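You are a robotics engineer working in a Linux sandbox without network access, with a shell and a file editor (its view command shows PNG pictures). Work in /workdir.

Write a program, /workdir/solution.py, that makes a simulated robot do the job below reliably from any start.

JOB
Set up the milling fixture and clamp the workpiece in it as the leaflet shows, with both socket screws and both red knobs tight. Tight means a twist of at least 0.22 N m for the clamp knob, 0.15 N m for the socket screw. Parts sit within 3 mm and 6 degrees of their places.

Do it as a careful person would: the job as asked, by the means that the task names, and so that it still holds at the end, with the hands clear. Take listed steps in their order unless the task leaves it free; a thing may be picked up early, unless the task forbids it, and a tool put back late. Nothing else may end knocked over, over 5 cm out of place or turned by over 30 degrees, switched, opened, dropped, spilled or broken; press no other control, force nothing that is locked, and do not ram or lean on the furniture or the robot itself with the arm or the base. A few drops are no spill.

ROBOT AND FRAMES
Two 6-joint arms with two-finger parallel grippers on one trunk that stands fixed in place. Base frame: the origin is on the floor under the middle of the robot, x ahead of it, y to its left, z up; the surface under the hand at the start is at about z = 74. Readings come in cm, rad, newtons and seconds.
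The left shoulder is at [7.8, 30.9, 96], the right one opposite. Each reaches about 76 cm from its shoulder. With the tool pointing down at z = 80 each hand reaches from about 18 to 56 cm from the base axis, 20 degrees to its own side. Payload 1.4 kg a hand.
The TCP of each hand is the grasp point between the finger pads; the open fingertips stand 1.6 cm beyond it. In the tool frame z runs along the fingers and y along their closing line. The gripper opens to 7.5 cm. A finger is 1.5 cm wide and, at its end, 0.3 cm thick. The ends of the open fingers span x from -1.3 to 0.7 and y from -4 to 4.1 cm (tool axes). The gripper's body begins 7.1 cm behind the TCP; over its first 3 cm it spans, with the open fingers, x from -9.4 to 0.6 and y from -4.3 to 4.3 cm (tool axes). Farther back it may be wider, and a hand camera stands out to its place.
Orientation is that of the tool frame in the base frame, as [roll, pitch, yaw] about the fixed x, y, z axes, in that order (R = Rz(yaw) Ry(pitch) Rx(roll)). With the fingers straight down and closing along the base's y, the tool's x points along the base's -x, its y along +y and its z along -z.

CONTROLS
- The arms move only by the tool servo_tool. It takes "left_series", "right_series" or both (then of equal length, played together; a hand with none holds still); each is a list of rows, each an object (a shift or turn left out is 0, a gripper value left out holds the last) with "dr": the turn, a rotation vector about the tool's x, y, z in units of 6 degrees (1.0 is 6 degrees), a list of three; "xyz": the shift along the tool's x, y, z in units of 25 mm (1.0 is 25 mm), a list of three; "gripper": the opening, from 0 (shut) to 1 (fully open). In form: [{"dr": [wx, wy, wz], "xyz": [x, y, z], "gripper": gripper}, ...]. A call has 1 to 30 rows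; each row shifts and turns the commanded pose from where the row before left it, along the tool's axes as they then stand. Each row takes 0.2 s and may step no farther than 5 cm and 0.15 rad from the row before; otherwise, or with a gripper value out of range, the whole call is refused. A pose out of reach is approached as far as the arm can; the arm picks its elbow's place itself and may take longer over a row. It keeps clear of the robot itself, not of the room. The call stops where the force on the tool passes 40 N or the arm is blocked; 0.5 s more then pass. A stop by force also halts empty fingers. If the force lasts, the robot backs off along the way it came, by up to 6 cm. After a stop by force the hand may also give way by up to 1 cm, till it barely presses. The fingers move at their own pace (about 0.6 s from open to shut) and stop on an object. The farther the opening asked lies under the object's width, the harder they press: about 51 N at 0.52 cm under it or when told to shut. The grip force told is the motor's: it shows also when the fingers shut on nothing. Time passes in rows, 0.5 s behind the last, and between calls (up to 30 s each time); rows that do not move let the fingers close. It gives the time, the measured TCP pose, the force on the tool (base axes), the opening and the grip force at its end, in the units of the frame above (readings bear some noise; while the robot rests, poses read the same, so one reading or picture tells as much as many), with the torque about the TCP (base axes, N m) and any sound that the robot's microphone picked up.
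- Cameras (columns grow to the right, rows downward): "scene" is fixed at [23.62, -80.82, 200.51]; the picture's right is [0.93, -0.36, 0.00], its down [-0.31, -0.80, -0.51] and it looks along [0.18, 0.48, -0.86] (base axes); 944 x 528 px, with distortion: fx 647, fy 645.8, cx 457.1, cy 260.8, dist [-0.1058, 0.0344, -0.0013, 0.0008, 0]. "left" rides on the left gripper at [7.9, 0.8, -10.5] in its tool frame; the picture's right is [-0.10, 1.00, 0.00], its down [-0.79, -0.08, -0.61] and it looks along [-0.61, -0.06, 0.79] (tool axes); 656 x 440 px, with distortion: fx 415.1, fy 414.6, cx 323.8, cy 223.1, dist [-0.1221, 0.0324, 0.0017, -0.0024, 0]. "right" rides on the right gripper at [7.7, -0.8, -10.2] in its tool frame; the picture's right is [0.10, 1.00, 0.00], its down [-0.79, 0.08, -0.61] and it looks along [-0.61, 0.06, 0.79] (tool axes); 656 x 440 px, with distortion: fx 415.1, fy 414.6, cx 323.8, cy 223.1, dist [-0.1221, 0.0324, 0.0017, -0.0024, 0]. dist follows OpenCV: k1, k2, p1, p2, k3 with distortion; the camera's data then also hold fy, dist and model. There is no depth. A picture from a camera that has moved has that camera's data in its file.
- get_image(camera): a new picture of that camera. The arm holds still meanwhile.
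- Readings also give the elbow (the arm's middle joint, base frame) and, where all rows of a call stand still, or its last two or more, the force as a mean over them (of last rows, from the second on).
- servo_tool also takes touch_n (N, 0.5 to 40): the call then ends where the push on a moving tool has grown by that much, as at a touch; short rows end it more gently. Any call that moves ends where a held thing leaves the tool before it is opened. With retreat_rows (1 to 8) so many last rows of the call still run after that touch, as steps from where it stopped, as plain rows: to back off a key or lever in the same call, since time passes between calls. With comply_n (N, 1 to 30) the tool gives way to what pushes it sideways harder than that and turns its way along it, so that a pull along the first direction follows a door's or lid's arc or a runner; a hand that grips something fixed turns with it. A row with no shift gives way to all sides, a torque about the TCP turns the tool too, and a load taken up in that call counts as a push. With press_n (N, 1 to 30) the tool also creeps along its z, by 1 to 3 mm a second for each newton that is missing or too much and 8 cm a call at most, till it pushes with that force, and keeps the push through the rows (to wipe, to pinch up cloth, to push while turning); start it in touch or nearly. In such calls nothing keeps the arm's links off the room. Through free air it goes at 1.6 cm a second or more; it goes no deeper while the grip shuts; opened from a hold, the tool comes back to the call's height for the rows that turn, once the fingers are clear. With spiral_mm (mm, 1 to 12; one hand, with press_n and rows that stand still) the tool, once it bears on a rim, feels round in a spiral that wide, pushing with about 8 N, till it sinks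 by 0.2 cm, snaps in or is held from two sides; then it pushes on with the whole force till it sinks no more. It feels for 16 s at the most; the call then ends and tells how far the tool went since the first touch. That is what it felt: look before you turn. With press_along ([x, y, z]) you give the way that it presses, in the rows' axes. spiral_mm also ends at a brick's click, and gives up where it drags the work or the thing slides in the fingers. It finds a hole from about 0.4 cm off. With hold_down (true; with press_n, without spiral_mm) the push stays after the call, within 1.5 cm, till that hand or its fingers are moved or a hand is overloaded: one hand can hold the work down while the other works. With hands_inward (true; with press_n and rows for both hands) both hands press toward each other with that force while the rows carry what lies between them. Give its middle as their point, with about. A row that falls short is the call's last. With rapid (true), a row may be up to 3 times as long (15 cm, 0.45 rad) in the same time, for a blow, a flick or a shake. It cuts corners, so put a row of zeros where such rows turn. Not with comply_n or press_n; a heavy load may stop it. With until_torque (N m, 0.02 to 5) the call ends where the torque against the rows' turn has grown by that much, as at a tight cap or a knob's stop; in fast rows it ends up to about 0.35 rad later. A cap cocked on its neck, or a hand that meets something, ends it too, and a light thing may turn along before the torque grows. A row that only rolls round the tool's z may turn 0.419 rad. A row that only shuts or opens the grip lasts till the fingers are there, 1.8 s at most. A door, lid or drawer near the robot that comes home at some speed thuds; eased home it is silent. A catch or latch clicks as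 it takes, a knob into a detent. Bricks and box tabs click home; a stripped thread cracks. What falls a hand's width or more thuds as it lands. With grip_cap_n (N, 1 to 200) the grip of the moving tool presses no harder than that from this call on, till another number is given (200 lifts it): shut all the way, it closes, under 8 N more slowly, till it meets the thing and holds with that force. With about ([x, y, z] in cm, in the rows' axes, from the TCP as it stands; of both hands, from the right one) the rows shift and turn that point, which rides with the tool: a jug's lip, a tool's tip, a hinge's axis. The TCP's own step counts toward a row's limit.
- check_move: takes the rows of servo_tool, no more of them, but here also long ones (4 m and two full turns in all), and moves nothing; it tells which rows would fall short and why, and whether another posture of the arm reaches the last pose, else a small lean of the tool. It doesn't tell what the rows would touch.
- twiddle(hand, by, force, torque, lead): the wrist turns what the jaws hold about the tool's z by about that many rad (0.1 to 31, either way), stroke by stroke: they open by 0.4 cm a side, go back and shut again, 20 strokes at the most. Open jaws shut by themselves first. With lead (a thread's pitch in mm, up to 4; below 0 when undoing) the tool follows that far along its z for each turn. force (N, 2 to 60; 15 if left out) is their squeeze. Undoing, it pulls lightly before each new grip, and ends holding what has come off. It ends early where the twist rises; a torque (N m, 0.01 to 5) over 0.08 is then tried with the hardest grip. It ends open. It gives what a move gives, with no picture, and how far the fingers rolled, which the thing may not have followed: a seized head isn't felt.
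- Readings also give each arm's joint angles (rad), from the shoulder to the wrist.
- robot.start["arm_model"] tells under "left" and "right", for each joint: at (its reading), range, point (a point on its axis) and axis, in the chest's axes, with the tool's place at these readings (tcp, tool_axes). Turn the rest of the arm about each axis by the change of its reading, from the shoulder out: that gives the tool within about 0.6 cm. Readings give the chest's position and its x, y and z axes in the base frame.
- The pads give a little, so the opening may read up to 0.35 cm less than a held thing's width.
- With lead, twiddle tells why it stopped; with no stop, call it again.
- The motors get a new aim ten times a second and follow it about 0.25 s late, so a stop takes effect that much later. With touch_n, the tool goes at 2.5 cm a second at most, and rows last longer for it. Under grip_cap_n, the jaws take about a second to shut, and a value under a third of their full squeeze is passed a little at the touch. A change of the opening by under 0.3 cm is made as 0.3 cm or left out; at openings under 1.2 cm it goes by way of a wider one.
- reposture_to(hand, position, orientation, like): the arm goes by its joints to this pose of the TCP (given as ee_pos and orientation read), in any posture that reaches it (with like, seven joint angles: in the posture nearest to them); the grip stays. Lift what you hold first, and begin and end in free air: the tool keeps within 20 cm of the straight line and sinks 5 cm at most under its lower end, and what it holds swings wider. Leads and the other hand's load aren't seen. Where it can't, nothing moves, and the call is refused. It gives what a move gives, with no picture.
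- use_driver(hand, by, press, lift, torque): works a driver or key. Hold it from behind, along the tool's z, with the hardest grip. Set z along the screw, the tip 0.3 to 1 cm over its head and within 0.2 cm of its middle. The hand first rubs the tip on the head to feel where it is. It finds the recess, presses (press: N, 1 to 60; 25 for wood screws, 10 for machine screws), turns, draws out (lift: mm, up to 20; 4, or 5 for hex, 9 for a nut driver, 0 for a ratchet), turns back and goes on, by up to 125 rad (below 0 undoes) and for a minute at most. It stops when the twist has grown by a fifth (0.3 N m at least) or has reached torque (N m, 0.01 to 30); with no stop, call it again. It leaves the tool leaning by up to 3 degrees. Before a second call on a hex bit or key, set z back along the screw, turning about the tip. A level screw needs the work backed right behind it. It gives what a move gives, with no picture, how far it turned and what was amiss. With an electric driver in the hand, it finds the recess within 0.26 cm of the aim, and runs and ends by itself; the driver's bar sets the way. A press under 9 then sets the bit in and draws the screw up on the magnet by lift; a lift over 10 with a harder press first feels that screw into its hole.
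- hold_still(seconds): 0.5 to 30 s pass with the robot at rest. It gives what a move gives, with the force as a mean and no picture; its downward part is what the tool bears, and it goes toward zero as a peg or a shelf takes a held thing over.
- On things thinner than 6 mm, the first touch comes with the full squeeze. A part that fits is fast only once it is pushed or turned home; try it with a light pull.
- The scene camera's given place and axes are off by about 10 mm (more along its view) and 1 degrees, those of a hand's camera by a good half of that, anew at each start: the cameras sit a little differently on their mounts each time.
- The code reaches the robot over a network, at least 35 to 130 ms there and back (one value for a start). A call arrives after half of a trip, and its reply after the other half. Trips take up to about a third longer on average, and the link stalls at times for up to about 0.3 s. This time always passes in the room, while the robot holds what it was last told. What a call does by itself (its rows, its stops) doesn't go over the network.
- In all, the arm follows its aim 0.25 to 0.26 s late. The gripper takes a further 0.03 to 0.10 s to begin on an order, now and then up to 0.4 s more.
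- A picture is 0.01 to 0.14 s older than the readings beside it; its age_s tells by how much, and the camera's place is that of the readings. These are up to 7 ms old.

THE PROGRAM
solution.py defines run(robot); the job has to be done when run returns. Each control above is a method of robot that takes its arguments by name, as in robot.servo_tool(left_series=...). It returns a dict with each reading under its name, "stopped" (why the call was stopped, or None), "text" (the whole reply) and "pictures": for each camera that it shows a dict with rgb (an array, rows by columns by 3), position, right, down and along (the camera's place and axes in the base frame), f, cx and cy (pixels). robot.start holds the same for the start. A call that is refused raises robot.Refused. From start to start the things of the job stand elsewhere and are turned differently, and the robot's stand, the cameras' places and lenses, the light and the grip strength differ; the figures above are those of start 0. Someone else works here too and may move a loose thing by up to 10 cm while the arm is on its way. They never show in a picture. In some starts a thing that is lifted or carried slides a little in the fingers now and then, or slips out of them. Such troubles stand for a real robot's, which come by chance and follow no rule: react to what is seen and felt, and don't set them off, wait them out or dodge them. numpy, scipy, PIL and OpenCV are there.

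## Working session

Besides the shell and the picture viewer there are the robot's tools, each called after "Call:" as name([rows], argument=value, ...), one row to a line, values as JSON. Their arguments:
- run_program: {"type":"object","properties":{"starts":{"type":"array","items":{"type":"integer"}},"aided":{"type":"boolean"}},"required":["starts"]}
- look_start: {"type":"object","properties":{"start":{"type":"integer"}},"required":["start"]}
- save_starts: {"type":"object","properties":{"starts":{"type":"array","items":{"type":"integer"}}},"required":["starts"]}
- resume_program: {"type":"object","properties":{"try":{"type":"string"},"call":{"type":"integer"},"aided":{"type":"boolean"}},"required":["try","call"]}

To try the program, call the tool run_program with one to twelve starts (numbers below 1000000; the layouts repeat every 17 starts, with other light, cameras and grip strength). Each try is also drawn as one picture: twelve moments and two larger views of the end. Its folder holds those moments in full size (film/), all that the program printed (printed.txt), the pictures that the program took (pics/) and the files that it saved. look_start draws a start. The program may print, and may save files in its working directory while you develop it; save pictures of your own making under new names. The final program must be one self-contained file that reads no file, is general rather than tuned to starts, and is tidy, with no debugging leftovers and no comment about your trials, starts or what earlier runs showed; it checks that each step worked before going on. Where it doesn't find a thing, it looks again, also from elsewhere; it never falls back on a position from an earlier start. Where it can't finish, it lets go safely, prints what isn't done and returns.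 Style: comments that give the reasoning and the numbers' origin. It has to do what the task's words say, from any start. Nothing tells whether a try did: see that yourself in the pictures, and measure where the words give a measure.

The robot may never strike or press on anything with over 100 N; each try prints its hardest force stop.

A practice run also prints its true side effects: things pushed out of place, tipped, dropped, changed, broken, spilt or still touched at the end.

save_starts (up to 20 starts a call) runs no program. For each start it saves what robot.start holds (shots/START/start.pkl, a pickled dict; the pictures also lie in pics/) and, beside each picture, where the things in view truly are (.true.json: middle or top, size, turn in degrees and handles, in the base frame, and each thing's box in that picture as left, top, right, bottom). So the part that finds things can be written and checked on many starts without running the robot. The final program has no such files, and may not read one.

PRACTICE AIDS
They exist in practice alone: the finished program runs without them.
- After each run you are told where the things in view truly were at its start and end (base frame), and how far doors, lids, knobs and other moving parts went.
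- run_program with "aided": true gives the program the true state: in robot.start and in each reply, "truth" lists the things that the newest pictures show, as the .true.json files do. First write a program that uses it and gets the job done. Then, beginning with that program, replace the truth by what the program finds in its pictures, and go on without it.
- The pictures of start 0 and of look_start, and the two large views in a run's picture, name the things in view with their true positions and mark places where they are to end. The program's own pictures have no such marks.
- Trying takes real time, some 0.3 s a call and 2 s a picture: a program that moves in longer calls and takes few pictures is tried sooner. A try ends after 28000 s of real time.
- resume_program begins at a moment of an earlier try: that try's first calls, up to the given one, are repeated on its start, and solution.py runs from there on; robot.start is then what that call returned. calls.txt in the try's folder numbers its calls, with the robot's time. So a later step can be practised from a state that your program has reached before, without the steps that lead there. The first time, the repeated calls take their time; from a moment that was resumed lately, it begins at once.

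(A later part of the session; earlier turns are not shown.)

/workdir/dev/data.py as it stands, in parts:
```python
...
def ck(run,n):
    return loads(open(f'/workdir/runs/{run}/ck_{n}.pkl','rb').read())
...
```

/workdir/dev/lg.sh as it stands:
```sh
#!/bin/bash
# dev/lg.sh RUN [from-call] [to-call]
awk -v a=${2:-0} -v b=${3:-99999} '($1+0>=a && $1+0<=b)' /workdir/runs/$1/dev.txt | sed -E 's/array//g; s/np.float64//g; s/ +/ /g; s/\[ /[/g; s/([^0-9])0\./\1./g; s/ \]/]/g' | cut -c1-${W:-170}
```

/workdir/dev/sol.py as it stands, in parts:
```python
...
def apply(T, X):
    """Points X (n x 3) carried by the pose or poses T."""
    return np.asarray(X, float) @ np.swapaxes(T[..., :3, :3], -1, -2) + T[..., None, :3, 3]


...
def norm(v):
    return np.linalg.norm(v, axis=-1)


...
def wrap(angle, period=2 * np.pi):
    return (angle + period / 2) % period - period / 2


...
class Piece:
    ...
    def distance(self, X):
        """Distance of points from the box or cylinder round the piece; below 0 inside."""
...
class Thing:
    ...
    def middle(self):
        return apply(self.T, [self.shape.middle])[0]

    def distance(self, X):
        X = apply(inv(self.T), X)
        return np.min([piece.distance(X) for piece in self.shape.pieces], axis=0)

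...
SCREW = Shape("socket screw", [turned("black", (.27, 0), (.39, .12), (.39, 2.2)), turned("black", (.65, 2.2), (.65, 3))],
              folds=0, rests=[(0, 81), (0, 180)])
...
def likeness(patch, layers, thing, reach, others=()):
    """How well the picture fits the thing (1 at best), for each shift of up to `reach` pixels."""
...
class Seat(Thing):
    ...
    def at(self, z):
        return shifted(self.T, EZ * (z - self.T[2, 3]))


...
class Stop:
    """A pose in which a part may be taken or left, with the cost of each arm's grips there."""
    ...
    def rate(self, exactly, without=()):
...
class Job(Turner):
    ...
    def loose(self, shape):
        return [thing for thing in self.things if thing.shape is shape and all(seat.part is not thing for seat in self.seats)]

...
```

```bash
cd /workdir && python3 dev/t7.py 028_start17 369 383 | sed -E 's/ +/ /g; s/servo//; s/stops so.*//' | cut -c1-90; W=125 dev/lg.sh 028_start17 371 383 | grep poise; python3 dev/tips.py 028_start17 369 383 | awk '{print $1,$4,$5,$6,$7}' | tr '\n' ';' | cut -c1-500
```

```text
369  l [-0.72 1.21 0.48 0.82 0. -0.05] [ 9 16 35 -37 11 -8] 0.723 
372  l [-0.72 1.21 0.48 0.89 -0.01 -0.06] [ 9 -3 19 1 -18 -5] 0.724 
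373  l [-0.72 1.21 0.47 0.88 -0. -0.06] [ 9 0 21 -40 -11 -6] 0.712 
374  l [-0.72 1.21 0.47 0.87 -0. -0.05] [ 9 2 11 -31 -22 -8] 0.714 
375  l [-0.72 1.21 0.47 0.89 -0.01 -0.06] [ 8 -2 16 11 -18 -5] 0.714 
378  l [-0.72 1.21 0.47 0.9 -0.01 -0.06] [ 8 -6 21 0 -9 -7] 0.716 
379  l [-0.72 1.21 0.47 0.9 -0.01 -0.05] [ 9 1 11 -41 -12 -7] 0.716 
380  l [-0.72 1.21 0.47 0.88 -0.01 -0.05] [ 8 -1 17 -31 -10 -6] 0.712 
381  l [-0.72 1.21 0.47 0.89 -0.01 -0.05] [ 9 0 8 11 -10 -5] 0.717 
382  l [-0.72 1.21 0.48 0.89 -0.01 -0.05] [ 8 4 4 13 -8 -6] 0.717 
383  l [-0.72 1.21 0.48 0.89 -0.01 -0.05] [ 9 41 13 -5 -10 -6] 0.719 
 375 666 poise 4 [-.05 -.] [-.3 .3 -.2] .92
 382 674 poise 5 [-.04 -.] [-.4 .4 .1] .67
369 [ 6.65 -5.95 2.51];372 [ 5.41 -4.92 1.81];373 [ 5.68 -5.06 2.14];374 [ 5.86 -5.24 2.28];375 [ 5.66 -5.18 2.17];378 [ 5.34 -4.88 1.9;379 [ 5.35 -4.91 1.94];380 [ 5.75 -5.2 2.19];381 [ 5.54 -5.07 1.96];382 [ 5.42 -4.96 1.91];383 [ 5.39 -4.95 1.76];
```

```bash
cd /workdir
cat > dev/t12.py <<'E'
from data import *
for s,n in ((17,209),(18,172),(26,260),(28,219),(30,439)):
    c=ck(f'028_start{s}',n); seat=c.seats[2]
    g=Stop(c,SCREW,seat.at(seat.lowest),seat=seat); out=[]
    for t in c.loose(SCREW):
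        S=Stop(c,SCREW,t.T,t); a=S.costs.min(); S.rate(False); b=S.costs.min()
        r=min((t.middle-apply(x.stand,[x.chain.base])[0] for x in c.arms),key=norm)
        near=min(((o.distance(t.middle[None])[0],o.shape.name) for o in c.things if o is not t))
        out.append(f'r{norm(r[:2]):.0f} rel{np.degrees(wrap(np.arctan2(t.T[1,2],t.T[0,2])-np.arctan2(r[1],r[0]))):.0f} exact {a:.1f} rough {b:.1f} {near[1]} {near[0]:.1f}')
    print(s,'goal %.1f'%g.costs.min(),out)
E
python3 dev/t12.py
```

```text
17 goal 0.3 ['r55 rel107 exact inf rough 1.4 key block 2.3']
18 goal 0.2 ['r62 rel96 exact inf rough inf leaflet 8.8', 'r59 rel-76 exact 0.8 rough 0.5 key block 6.8']
26 goal 0.4 ['r55 rel165 exact 0.3 rough 0.3 key block 12.9', 'r65 rel166 exact inf rough 1.5 plate 4.2']
28 goal 0.3 ['r61 rel145 exact 1.2 rough 1.2 leaflet 9.1', 'r62 rel7 exact 1.3 rough 1.3 plate 3.8']
30 goal 0.2 ['r57 rel83 exact inf rough inf leaflet 4.6']
```

```bash
cd /workdir && wc -l dev/src/*
```

```text
   107 dev/src/00_head.py
    99 dev/src/10_chain.py
   229 dev/src/20_arm.py
   176 dev/src/30_view.py
   227 dev/src/40_shapes.py
   146 dev/src/50_calib.py
   196 dev/src/55_fit.py
   111 dev/src/60_find.py
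    76 dev/src/70_plan.py
   132 dev/src/72_grips.py
   213 dev/src/75_cell.py
    98 dev/src/78_moves.py
   261 dev/src/80_hands.py
   119 dev/src/85_turn.py
   103 dev/src/90_job.py
  2293 total
```

```bash
cd /workdir && cat dev/src/00_head.py dev/src/10_chain.py dev/src/20_arm.py
```

```text
"""Set up the milling fixture and clamp the workpiece, in the leaflet's order."""
import contextlib
import functools
import itertools

import cv2
import numpy as np
from scipy.optimize import least_squares
from scipy.spatial import ConvexHull
from scipy.spatial.transform import Rotation

cv2.setNumThreads(1)
EX, EY, EZ = np.eye(3)
DOWN = np.diag([-1., 1., -1.])      # fingers down, closing along y, camera toward the robot
rad = np.radians


class Trouble(Exception):
    """A step didn't work; the message says which."""


class NoWay(Trouble):
    """The arm can't get to a pose without touching something."""


class Dropped(Trouble):
    """The part has slipped out of the fingers."""


# --------------------------------------------------------------------------- poses
# A pose is a 4 x 4 matrix; most helpers also take stacks of them.

def turn(axis, angle):
    """Rotation matrices about coordinate axis 0, 1 or 2."""
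    angle = np.asarray(angle, float)
    i, j = (axis + 1) % 3, (axis + 2) % 3
    R = np.zeros(angle.shape + (3, 3))
    R[..., axis, axis] = 1
    R[..., i, i] = R[..., j, j] = np.cos(angle)
    R[..., j, i] = np.sin(angle)
    R[..., i, j] = -np.sin(angle)
    return R


def rot(vector):
    return Rotation.from_rotvec(vector).as_matrix()


def rotvec(R):
    return Rotation.from_matrix(R).as_rotvec()


def pose(p=(0, 0, 0), R=np.eye(3)):
    p, R = np.asarray(p, float), np.asarray(R, float)
    T = np.zeros(np.broadcast_shapes(p.shape[:-1], R.shape[:-2]) + (4, 4))
    T[..., :3, :3], T[..., :3, 3], T[..., 3, 3] = R, p, 1
    return T


def inv(T):
    R = np.swapaxes(T[..., :3, :3], -1, -2)
    return pose(-(R @ T[..., :3, 3:])[..., 0], R)


def apply(T, X):
    """Points X (n x 3) carried by the pose or poses T."""
    return np.asarray(X, float) @ np.swapaxes(T[..., :3, :3], -1, -2) + T[..., None, :3, 3]


def shifted(T, d):
    return pose(T[..., :3, 3] + d, T[..., :3, :3])


def nudged(T, v):
    """T shifted by v[:3] and turned about its own origin by v[3:], in the outer axes."""
    return pose(T[:3, 3] + v[:3], rot(v[3:]) @ T[:3, :3])


def gap(A, B):
    """The nudge that takes B to A."""
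    turned = A[..., :3, :3] @ np.swapaxes(B[..., :3, :3], -1, -2)
    return np.concatenate([A[..., :3, 3] - B[..., :3, 3], rotvec(turned)], -1)


def about(point, R):
    """The motion that turns by R about a point."""
    return pose(point - R @ point, R)


def norm(v):
    return np.linalg.norm(v, axis=-1)


def unit(v):
    v = np.asarray(v, float)
    return v / np.maximum(norm(v), 1e-12)[..., None]


def wrap(angle, period=2 * np.pi):
    return (angle + period / 2) % period - period / 2


def attitude(heading, tilt, roll=0.):
    """Tool axes: fingers down, rolled, then tipped forward along a heading (rad)."""
    return turn(2, heading) @ turn(1, -np.asarray(tilt)) @ turn(2, roll) @ DOWN


# --------------------------------------------------------------------------- arm geometry

class Chain:
    """Closed-form kinematics of one arm, with lengths taken from robot.start["arm_model"].

    The angles used here are the same for both arms: heading, three pitches in the arm's
    plane, a swing out of that plane and the roll. The last two axes meet in one point.
    """

    def __init__(self, model, chest):
        real = [i for i, a in enumerate(model["axis"]) if norm(np.array(a)) > .5]
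        point = np.array(model["point"])[real] + chest
        axis = unit(np.array(model["axis"])[real])
        tool = pose(model["tcp"] + chest, rot(rotvec(np.array(model["tool_axes"]).T)))
        self.base = np.r_[point[0, :2], point[1, 2]]
        wrist = point[4] + axis[4] * ((point[5] - point[4]) @ axis[4])
        self.lengths = norm(np.diff([self.base, *point[1:4], wrist], axis=0))
        self.wrist = apply(inv(tool), [wrist])[0]
        now = self.angles(tool)
        sign = np.sign((self.axes(now)[1] * axis).sum(1))
        ends = now[:, None] + sign[:, None] * (np.array(model["range"])[real]
                                               - np.array(model["at"])[real, None])
        self.low, self.high = ends.min(1), ends.max(1)
        self.low[2] = .15       # the elbow stays bent: stretched, a pose no longer fixes its angle

    def joints(self, q):
        """Shoulder, elbow, wrist-pitch and wrist points for the angles q (... x 6)."""
        lean = np.cumsum(q[..., 1:4], -1)
        zero = np.zeros(q.shape[:-1] + (1,))
        out = self.lengths[0] + np.concatenate([zero, np.cumsum(self.lengths[1:] * np.sin(lean), -1)], -1)
        up = np.concatenate([zero, np.cumsum(self.lengths[1:] * np.cos(lean), -1)], -1)
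        return self.base + np.stack([out * np.cos(q[..., :1]), out * np.sin(q[..., :1]), up], -1)

    def tool(self, q):
        R = (turn(2, q[..., 0]) @ turn(1, q[..., 1:4].sum(-1) - np.pi)
             @ turn(0, q[..., 4]) @ turn(2, q[..., 5]) @ DOWN)
        return pose(self.joints(q)[..., 3, :] - R @ self.wrist, R)

    def angles(self, T):
        """The elbow-up angles for tool poses T; the elbow is 0 where they lie too far."""
        offset, upper, fore, last = self.lengths
        w = apply(T, [self.wrist])[..., 0, :] - self.base
        heading = np.arctan2(w[..., 1], w[..., 0])
        M = turn(2, -heading) @ T[..., :3, :3] @ DOWN
        pitch = np.arctan2(M[..., 0, 2], M[..., 2, 2])
        out = norm(w[..., :2]) - offset + last * np.sin(pitch)
        up = w[..., 2] + last * np.cos(pitch)
        elbow = np.arccos(np.clip((out ** 2 + up ** 2 - upper ** 2 - fore ** 2) / (2 * upper * fore), -1, 1))
        shoulder = np.arctan2(out, up) - np.arctan2(fore * np.sin(elbow), upper + fore * np.cos(elbow))
        return np.stack([heading, shoulder, elbow, pitch + np.pi - shoulder - elbow,
                         np.arcsin(np.clip(-M[..., 1, 2], -1, 1)),
                         np.arctan2(M[..., 1, 0], M[..., 1, 1])], -1)

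    def raised(self, q, rise):
        """The angles with the hand `rise` cm higher; drawn in or tipped where they must be."""
        _, upper, fore, _ = self.lengths
        out = upper * np.sin(q[..., 1]) + fore * np.sin(q[..., 1] + q[..., 2])
        up = upper * np.cos(q[..., 1]) + fore * np.cos(q[..., 1] + q[..., 2]) + rise
        bend = np.clip((out ** 2 + up ** 2 - upper ** 2 - fore ** 2) / (2 * upper * fore), -.9, 1)
        elbow = np.maximum(np.arccos(bend), np.minimum(q[..., 2], .3))
        along, across = upper + fore * np.cos(elbow), fore * np.sin(elbow)
        shoulder = np.arccos(np.clip(up / np.hypot(along, across), -1, 1)) - np.arctan2(across, along)
        pitch = np.clip(q[..., 1:4].sum(-1) - shoulder - elbow, np.minimum(q[..., 3], self.low[3] + .1),
                        np.maximum(q[..., 3], self.high[3] - .1))
        q = np.array(np.broadcast_to(q, elbow.shape + (6,)))
        q[..., 1:4] = np.stack([shoulder, elbow, pitch], -1)
        return q

    def slack(self, q):
        """How far the joint nearest to its end still is from it (rad).

        The reach that the elbow has left goes with the square of its angle.
        """
        return np.minimum(np.minimum(q - self.low, self.high - q).min(-1), q[..., 2] ** 2 - .04)

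    def axes(self, q):
        """A point on each joint's axis, and its direction."""
        P = self.joints(q)
        plane = turn(2, q[0]) @ turn(1, q[1:4].sum() - np.pi)
        return (np.array([self.base, P[0], P[1], P[2], P[3], P[3]]),
                np.array([EZ, plane[:, 1], plane[:, 1], plane[:, 1], plane[:, 0],
                          (plane @ turn(0, q[4]))[:, 2]]))

    def jacobian(self, q, point):
        """Speed of a point of the hand (cm) and its turning, for each joint's speed."""
        at, along = self.axes(q)
        return np.vstack([np.cross(along, point - at).T, along.T])

    def levers(self, q):
        """How far the arm's weight hangs out beyond each pitch joint (m); it loads the gears."""
        lean = np.cumsum(q[..., 1:4], -1)
        reach = self.lengths[1:] * np.sin(lean) / 100
        hand = reach[..., 2] * (1 + 1.3 * np.cos(q[..., 4]))
        zero = 0 * hand
        return np.stack([zero, 1.4 * reach[..., 0] + reach[..., 1] + .6 * hand,
                         reach[..., 1] + .6 * hand, .6 * hand,
                         .06 * np.sin(q[..., 4]) * np.cos(lean[..., 2]), zero], -1)


# --------------------------------------------------------------------------- moving an arm
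# All poses are in the plate's frame: origin on its top, midway between the two studs.

TABLE = -2.                 # the plate's top lies 2 cm over the table
FULL_OPENING = 7.5
# Friction keeps a joint behind its command (rad), the more the farther the arm hangs out.
DRAG = np.array([6.5, 9, 4, 20, 18, 15]) * 1e-3
DRAG_PER_LEVER = np.array([0, 47, 50, 40, 0, 0]) * 1e-3
SAG_PER_LEVER = np.array([0, 13, 0, 0, 0, 0]) * 1e-3
# A link stays behind the motor that pushes it: by its gear's play and by a share of the command's lead.
PLAY = np.array([2.3, 0, 0, 0, .7, 0]) * 1e-3
GIVE = np.array([.13, .055, .017, .042, .11, .09])
EASE = np.array([0, .35, .35, .35, .3, .3])                 # how far across its dead band a resting joint is eased
LEAST_STEP = np.array([2.5, 5, 5, 1.5, 1.5, 5]) * 1e-3      # smaller steps aren't worth a try


class Arm:
    """One arm: what it was told, what it reads, and where its hand truly is.

    Joint angles are true ones, unless they are called readings or aims.
    """

    def __init__(self, robot, side):
        start = robot.start
        self.robot, self.side = robot, side
        self.chain = Chain(start["arm_model"][side], np.round(start["chest position"], 1))
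        self.out = np.sign(self.chain.base[1])          # +1 on the left, -1 on the right
        # The calibration refines these four; the task gives the table's height as 74 cm.
        self.stand = pose([0, 0, TABLE - 74])
        self.zero, self.flex = np.zeros(6), np.zeros(6)
        self.shift = np.zeros(3)                        # what a close picture showed the calibration to miss here
        self.note(start)
        self.given_eye = self.eye = inv(self.chain.tool(self.reading)) @ camera_pose(start["pictures"][side])
        self.aim = self.goal = self.reading
        self.way = np.zeros(6)                          # the direction each joint last went
        self.trim = np.zeros((2, 6))                    # what the friction model misses here, down and up
        self.in_step = False                            # whether the robot's command is known
        self.held = self.grasp = self.width = None      # the part in the hand, its pose there, its width
        self.failures = []                              # tool poses at which something went wrong
        self.table = None                               # the table's colour in this hand's pictures

    def note(self, reply):
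        get = lambda name: reply[f"{self.side}_{name}"]
        R = Rotation.from_euler("xyz", get("orientation")).as_matrix()
        self.reading = self.chain.angles(pose(get("ee_pos"), R))
        self.opening, self.squeeze = get("opening"), get("grasp_force")
        self.force, self.torque = np.array(get("ft_force")), np.array(get("wrist_torque"))
        self.posture = get("joint angles")

    def links(self):
        lead = self.aim - self.reading
        return self.reading - GIVE * lead - PLAY * np.tanh(lead / .0015)

    def true(self, links):
        return links + self.zero + self.flex * self.chain.levers(links)

    @property
    def q(self):
        return self.true(self.links())

    @property
    def goal(self):
        """Where the last motion was meant to end; kept as readings, to outlast a calibration."""
        return self.true(self.goal_links)

    @goal.setter
    def goal(self, q):
        self.goal_links = q - self.zero - self.flex * self.chain.levers(q - self.zero)

    def tool(self, q=None):
        return shifted(self.stand @ self.chain.tool(self.q if q is None else q), self.shift)

    def angles(self, T):
        return self.chain.angles(inv(self.stand) @ shifted(T, -self.shift))

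    def part(self):
        return self.tool() @ self.grasp

    def slack(self, q):
        return self.chain.slack(q - self.zero - self.flex * self.chain.levers(q))

    def command(self, q, way):
        """The aim that brings the joints to q when they arrive in the directions `way`."""
        lever = self.chain.levers(q - self.zero)
        drag = (DRAG + DRAG_PER_LEVER * abs(lever)) * (1 + GIVE) + PLAY
        return q - self.zero - (self.flex + SAG_PER_LEVER) * lever + way * drag + np.where(way > 0, *self.trim[::-1])

    def send(self, aims, pace=4.5, opening=None, **options):
        """Run the aims as servo rows of `pace` cm at most; tells whether a stop ended them."""
        path = [self.aim]
        for aim in np.clip(aims, self.chain.low + .005, self.chain.high - .005):
            for count in itertools.count(1):
                steps = np.linspace(path[-1], aim, count + 1)
                T = self.chain.tool(steps)
                step = gap(T[1:], T[:-1])
                if norm(step[:, :3]).max() < pace and norm(step[:, 3:]).max() < .14:
                    break
            path += list(steps[1:])
        T = self.chain.tool(np.array(path))
        rows = [{"xyz": (d[:3, 3] / 2.5).tolist(), "dr": (rotvec(d[:3, :3]) / rad(6)).tolist()}
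                for d in inv(T[:-1]) @ T[1:]]
        if opening is not None:
            rows[0]["gripper"] = float(np.clip(opening / FULL_OPENING, 0, 1))
        for first in range(0, len(rows), 30):
            reply = self.robot.servo_tool(**{self.side + "_series": rows[first:first + 30]}, **options)
            self.note(reply)
            self.aim = path[min(first + 30, len(rows))]
            if reply["stopped"] or "out of reach" in reply["text"] or abs(self.aim - self.reading).max() > .3:
                # The robot has put its command about where the tool is.
                self.aim, self.in_step = self.reading, False
                self.goal, self.way = self.q, np.zeros(6)
                self.check_hold("left the tool" in reply["text"])
                return True
            self.check_hold()
        return False

    def check_hold(self, gone=False):
        """Shut fingers that have lost their part close farther."""
        if self.held and (gone or self.opening < self.width - .6):
            raise Dropped(f"the {self.held.shape.name} slipped out of the fingers")

    def resync(self):
        """In free air, make the robot's command equal to the one tracked here."""
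        if not self.in_step:
            T = self.chain.tool(self.aim)
            try:
                self.note(self.robot.reposture_to(
                    hand=self.side, position=T[:3, 3].tolist(), like=self.posture,
                    orientation=Rotation.from_matrix(T[:3, :3]).as_euler("xyz").tolist()))
                self.in_step = True
            except self.robot.Refused:
                pass

    def follow(self, path, **options):
        """Go through joint angles, each aim ahead of its joint by that joint's friction."""
        aims = []
        for q in path:
            way = np.where(abs(q - self.goal) > 1e-3, np.sign(q - self.goal), self.way)
            if (way != self.way).any():
                aims.append(self.command(self.goal, way))
            aims.append(self.command(q, way))
            self.goal, self.way = q, way
        return self.send(aims, **options)

    def line(self, T, step=1.):
        """Joint angles along the straight way from the present goal to the pose T."""
        start = self.tool(self.goal)
        whole = gap(T, start)
        count = int(max(norm(whole[:3]) / step, norm(whole[3:]) / .1)) + 1
        return self.angles(np.array([nudged(start, whole * k / count) for k in range(1, count + 1)]))

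    def step(self, change, rows=1, learn=True):
        """Move some joints a little from where they are. The others are eased, or they would creep on."""
        moving = abs(change) > LEAST_STEP
        self.way = np.where(moving, np.sign(change), self.way)
        ramp = np.linspace(self.q, self.q + change, rows + 1)[np.r_[rows == 1:rows + 1, rows, rows]]
        eased = np.where(EASE, (1 - EASE) * self.command(self.q, self.way) + EASE * self.command(self.q, -self.way), self.aim)
        stopped = self.send(np.where(moving, self.command(ramp, self.way), eased))
        if learn and not stopped:
            short = np.clip(self.aim - self.command(self.q, self.way), -.012, .012) * moving
            self.trim[(self.way > 0).astype(int), np.arange(6)] += short * np.where(short * self.way > 0, .9, .5)
        self.goal = self.q
        return stopped

    def slide(self, T, **options):
        """Go slowly and straight to a pose nearby."""
        change = self.angles(T) - self.q
        return self.step(change, int(norm(gap(T, self.tool())[:3]) / .45) + 1, **options)

    def poise(self, T, point, height, within=.05, yaw=.03):
        """Hover so that the shoulder alone would bring a point of the hand down to where T has it.

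        One joint's arc is exact, however much it sticks and slips. The wrist, which takes the
        finest steps, aims that arc; the large joints help only where it would tilt the hand
        by over 1.5 degrees. The aim is to be `within` cm, the heading within `yaw` rad.
        """
        target = self.angles(T)
        J = self.chain.jacobian(target, apply(inv(self.stand), [point])[0])
        rise = np.eye(6)[1] / J[2, 1]
        weights = np.diag([1, 1, 1, .4, .4, within / yaw]) @ J
        wrist = [1, 3, 4, 5]
        for attempt in range(16):
            off = self.q - target
            over = J[2] @ off
            miss = J @ (off - rise * over)
            change = np.zeros(6)
            change[wrist] = np.linalg.lstsq(weights[:, wrist], -weights @ off, rcond=None)[0]
            ease = 1 + max(attempt - 4, 0) * .15
            DEV['poise'] = (attempt, miss[:2].round(2), (miss[3:] * 57).round(1), round(over, 2))
            if norm((J @ (off + change))[3:]) > .026 * ease or over > height + 1:
                change = (rise * (height + .2) - off) * .9
            elif norm(miss[:2]) > within * ease or abs(miss[5]) > yaw * ease:
                change[1] = 0
                change *= .85
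                if over + J[2] @ change < height / 2:
                    change = rise * (height - over - J[2] @ change)
            else:
                return
            if self.step(change):
                raise Trouble("the hand met something on its way")

    def lower(self, point, z):
        """Bring a point that rides with the hand down to the height z, by the shoulder alone."""
        slope = self.chain.jacobian(self.q, apply(inv(self.stand), [point])[0])[2, 1]
        self.step(np.eye(6)[1] * (z - point[2]) / slope, int(abs(z - point[2]) / .3) + 1, False)

    def wiggle(self, size):
        """Swing the two soft wrist joints once round a circle of `size` rad, and come back."""
        aim, angle = self.aim, np.arange(1, 11) * np.pi / 4
        aims = np.tile(aim - self.way * DRAG * [0, 0, 0, 1, 1, 0], (10, 1))
        aims[:, 3:5] += size * np.c_[np.cos(angle), 1.3 * np.sin(angle)]
        return self.send(np.vstack([aims, aim, aim]))

    def grip(self, opening, force=200):
        """Move the fingers to an opening (cm), pressing with `force` N at most."""
        reply = self.robot.servo_tool(
            **{self.side + "_series": [{"gripper": float(np.clip(opening / FULL_OPENING, 0, 1))}]},
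            grip_cap_n=force)
        self.note(reply)
        return self.opening

    def look(self):
        """A picture, once the soft joints have come to rest: it is older than its readings."""
        self.note(self.robot.hold_still(seconds=.9))
        shot = self.robot.get_image(camera=self.side)["pictures"][self.side]
        self.reading = self.chain.angles(camera_pose(shot) @ inv(self.given_eye))
        return View(self, shot)
```

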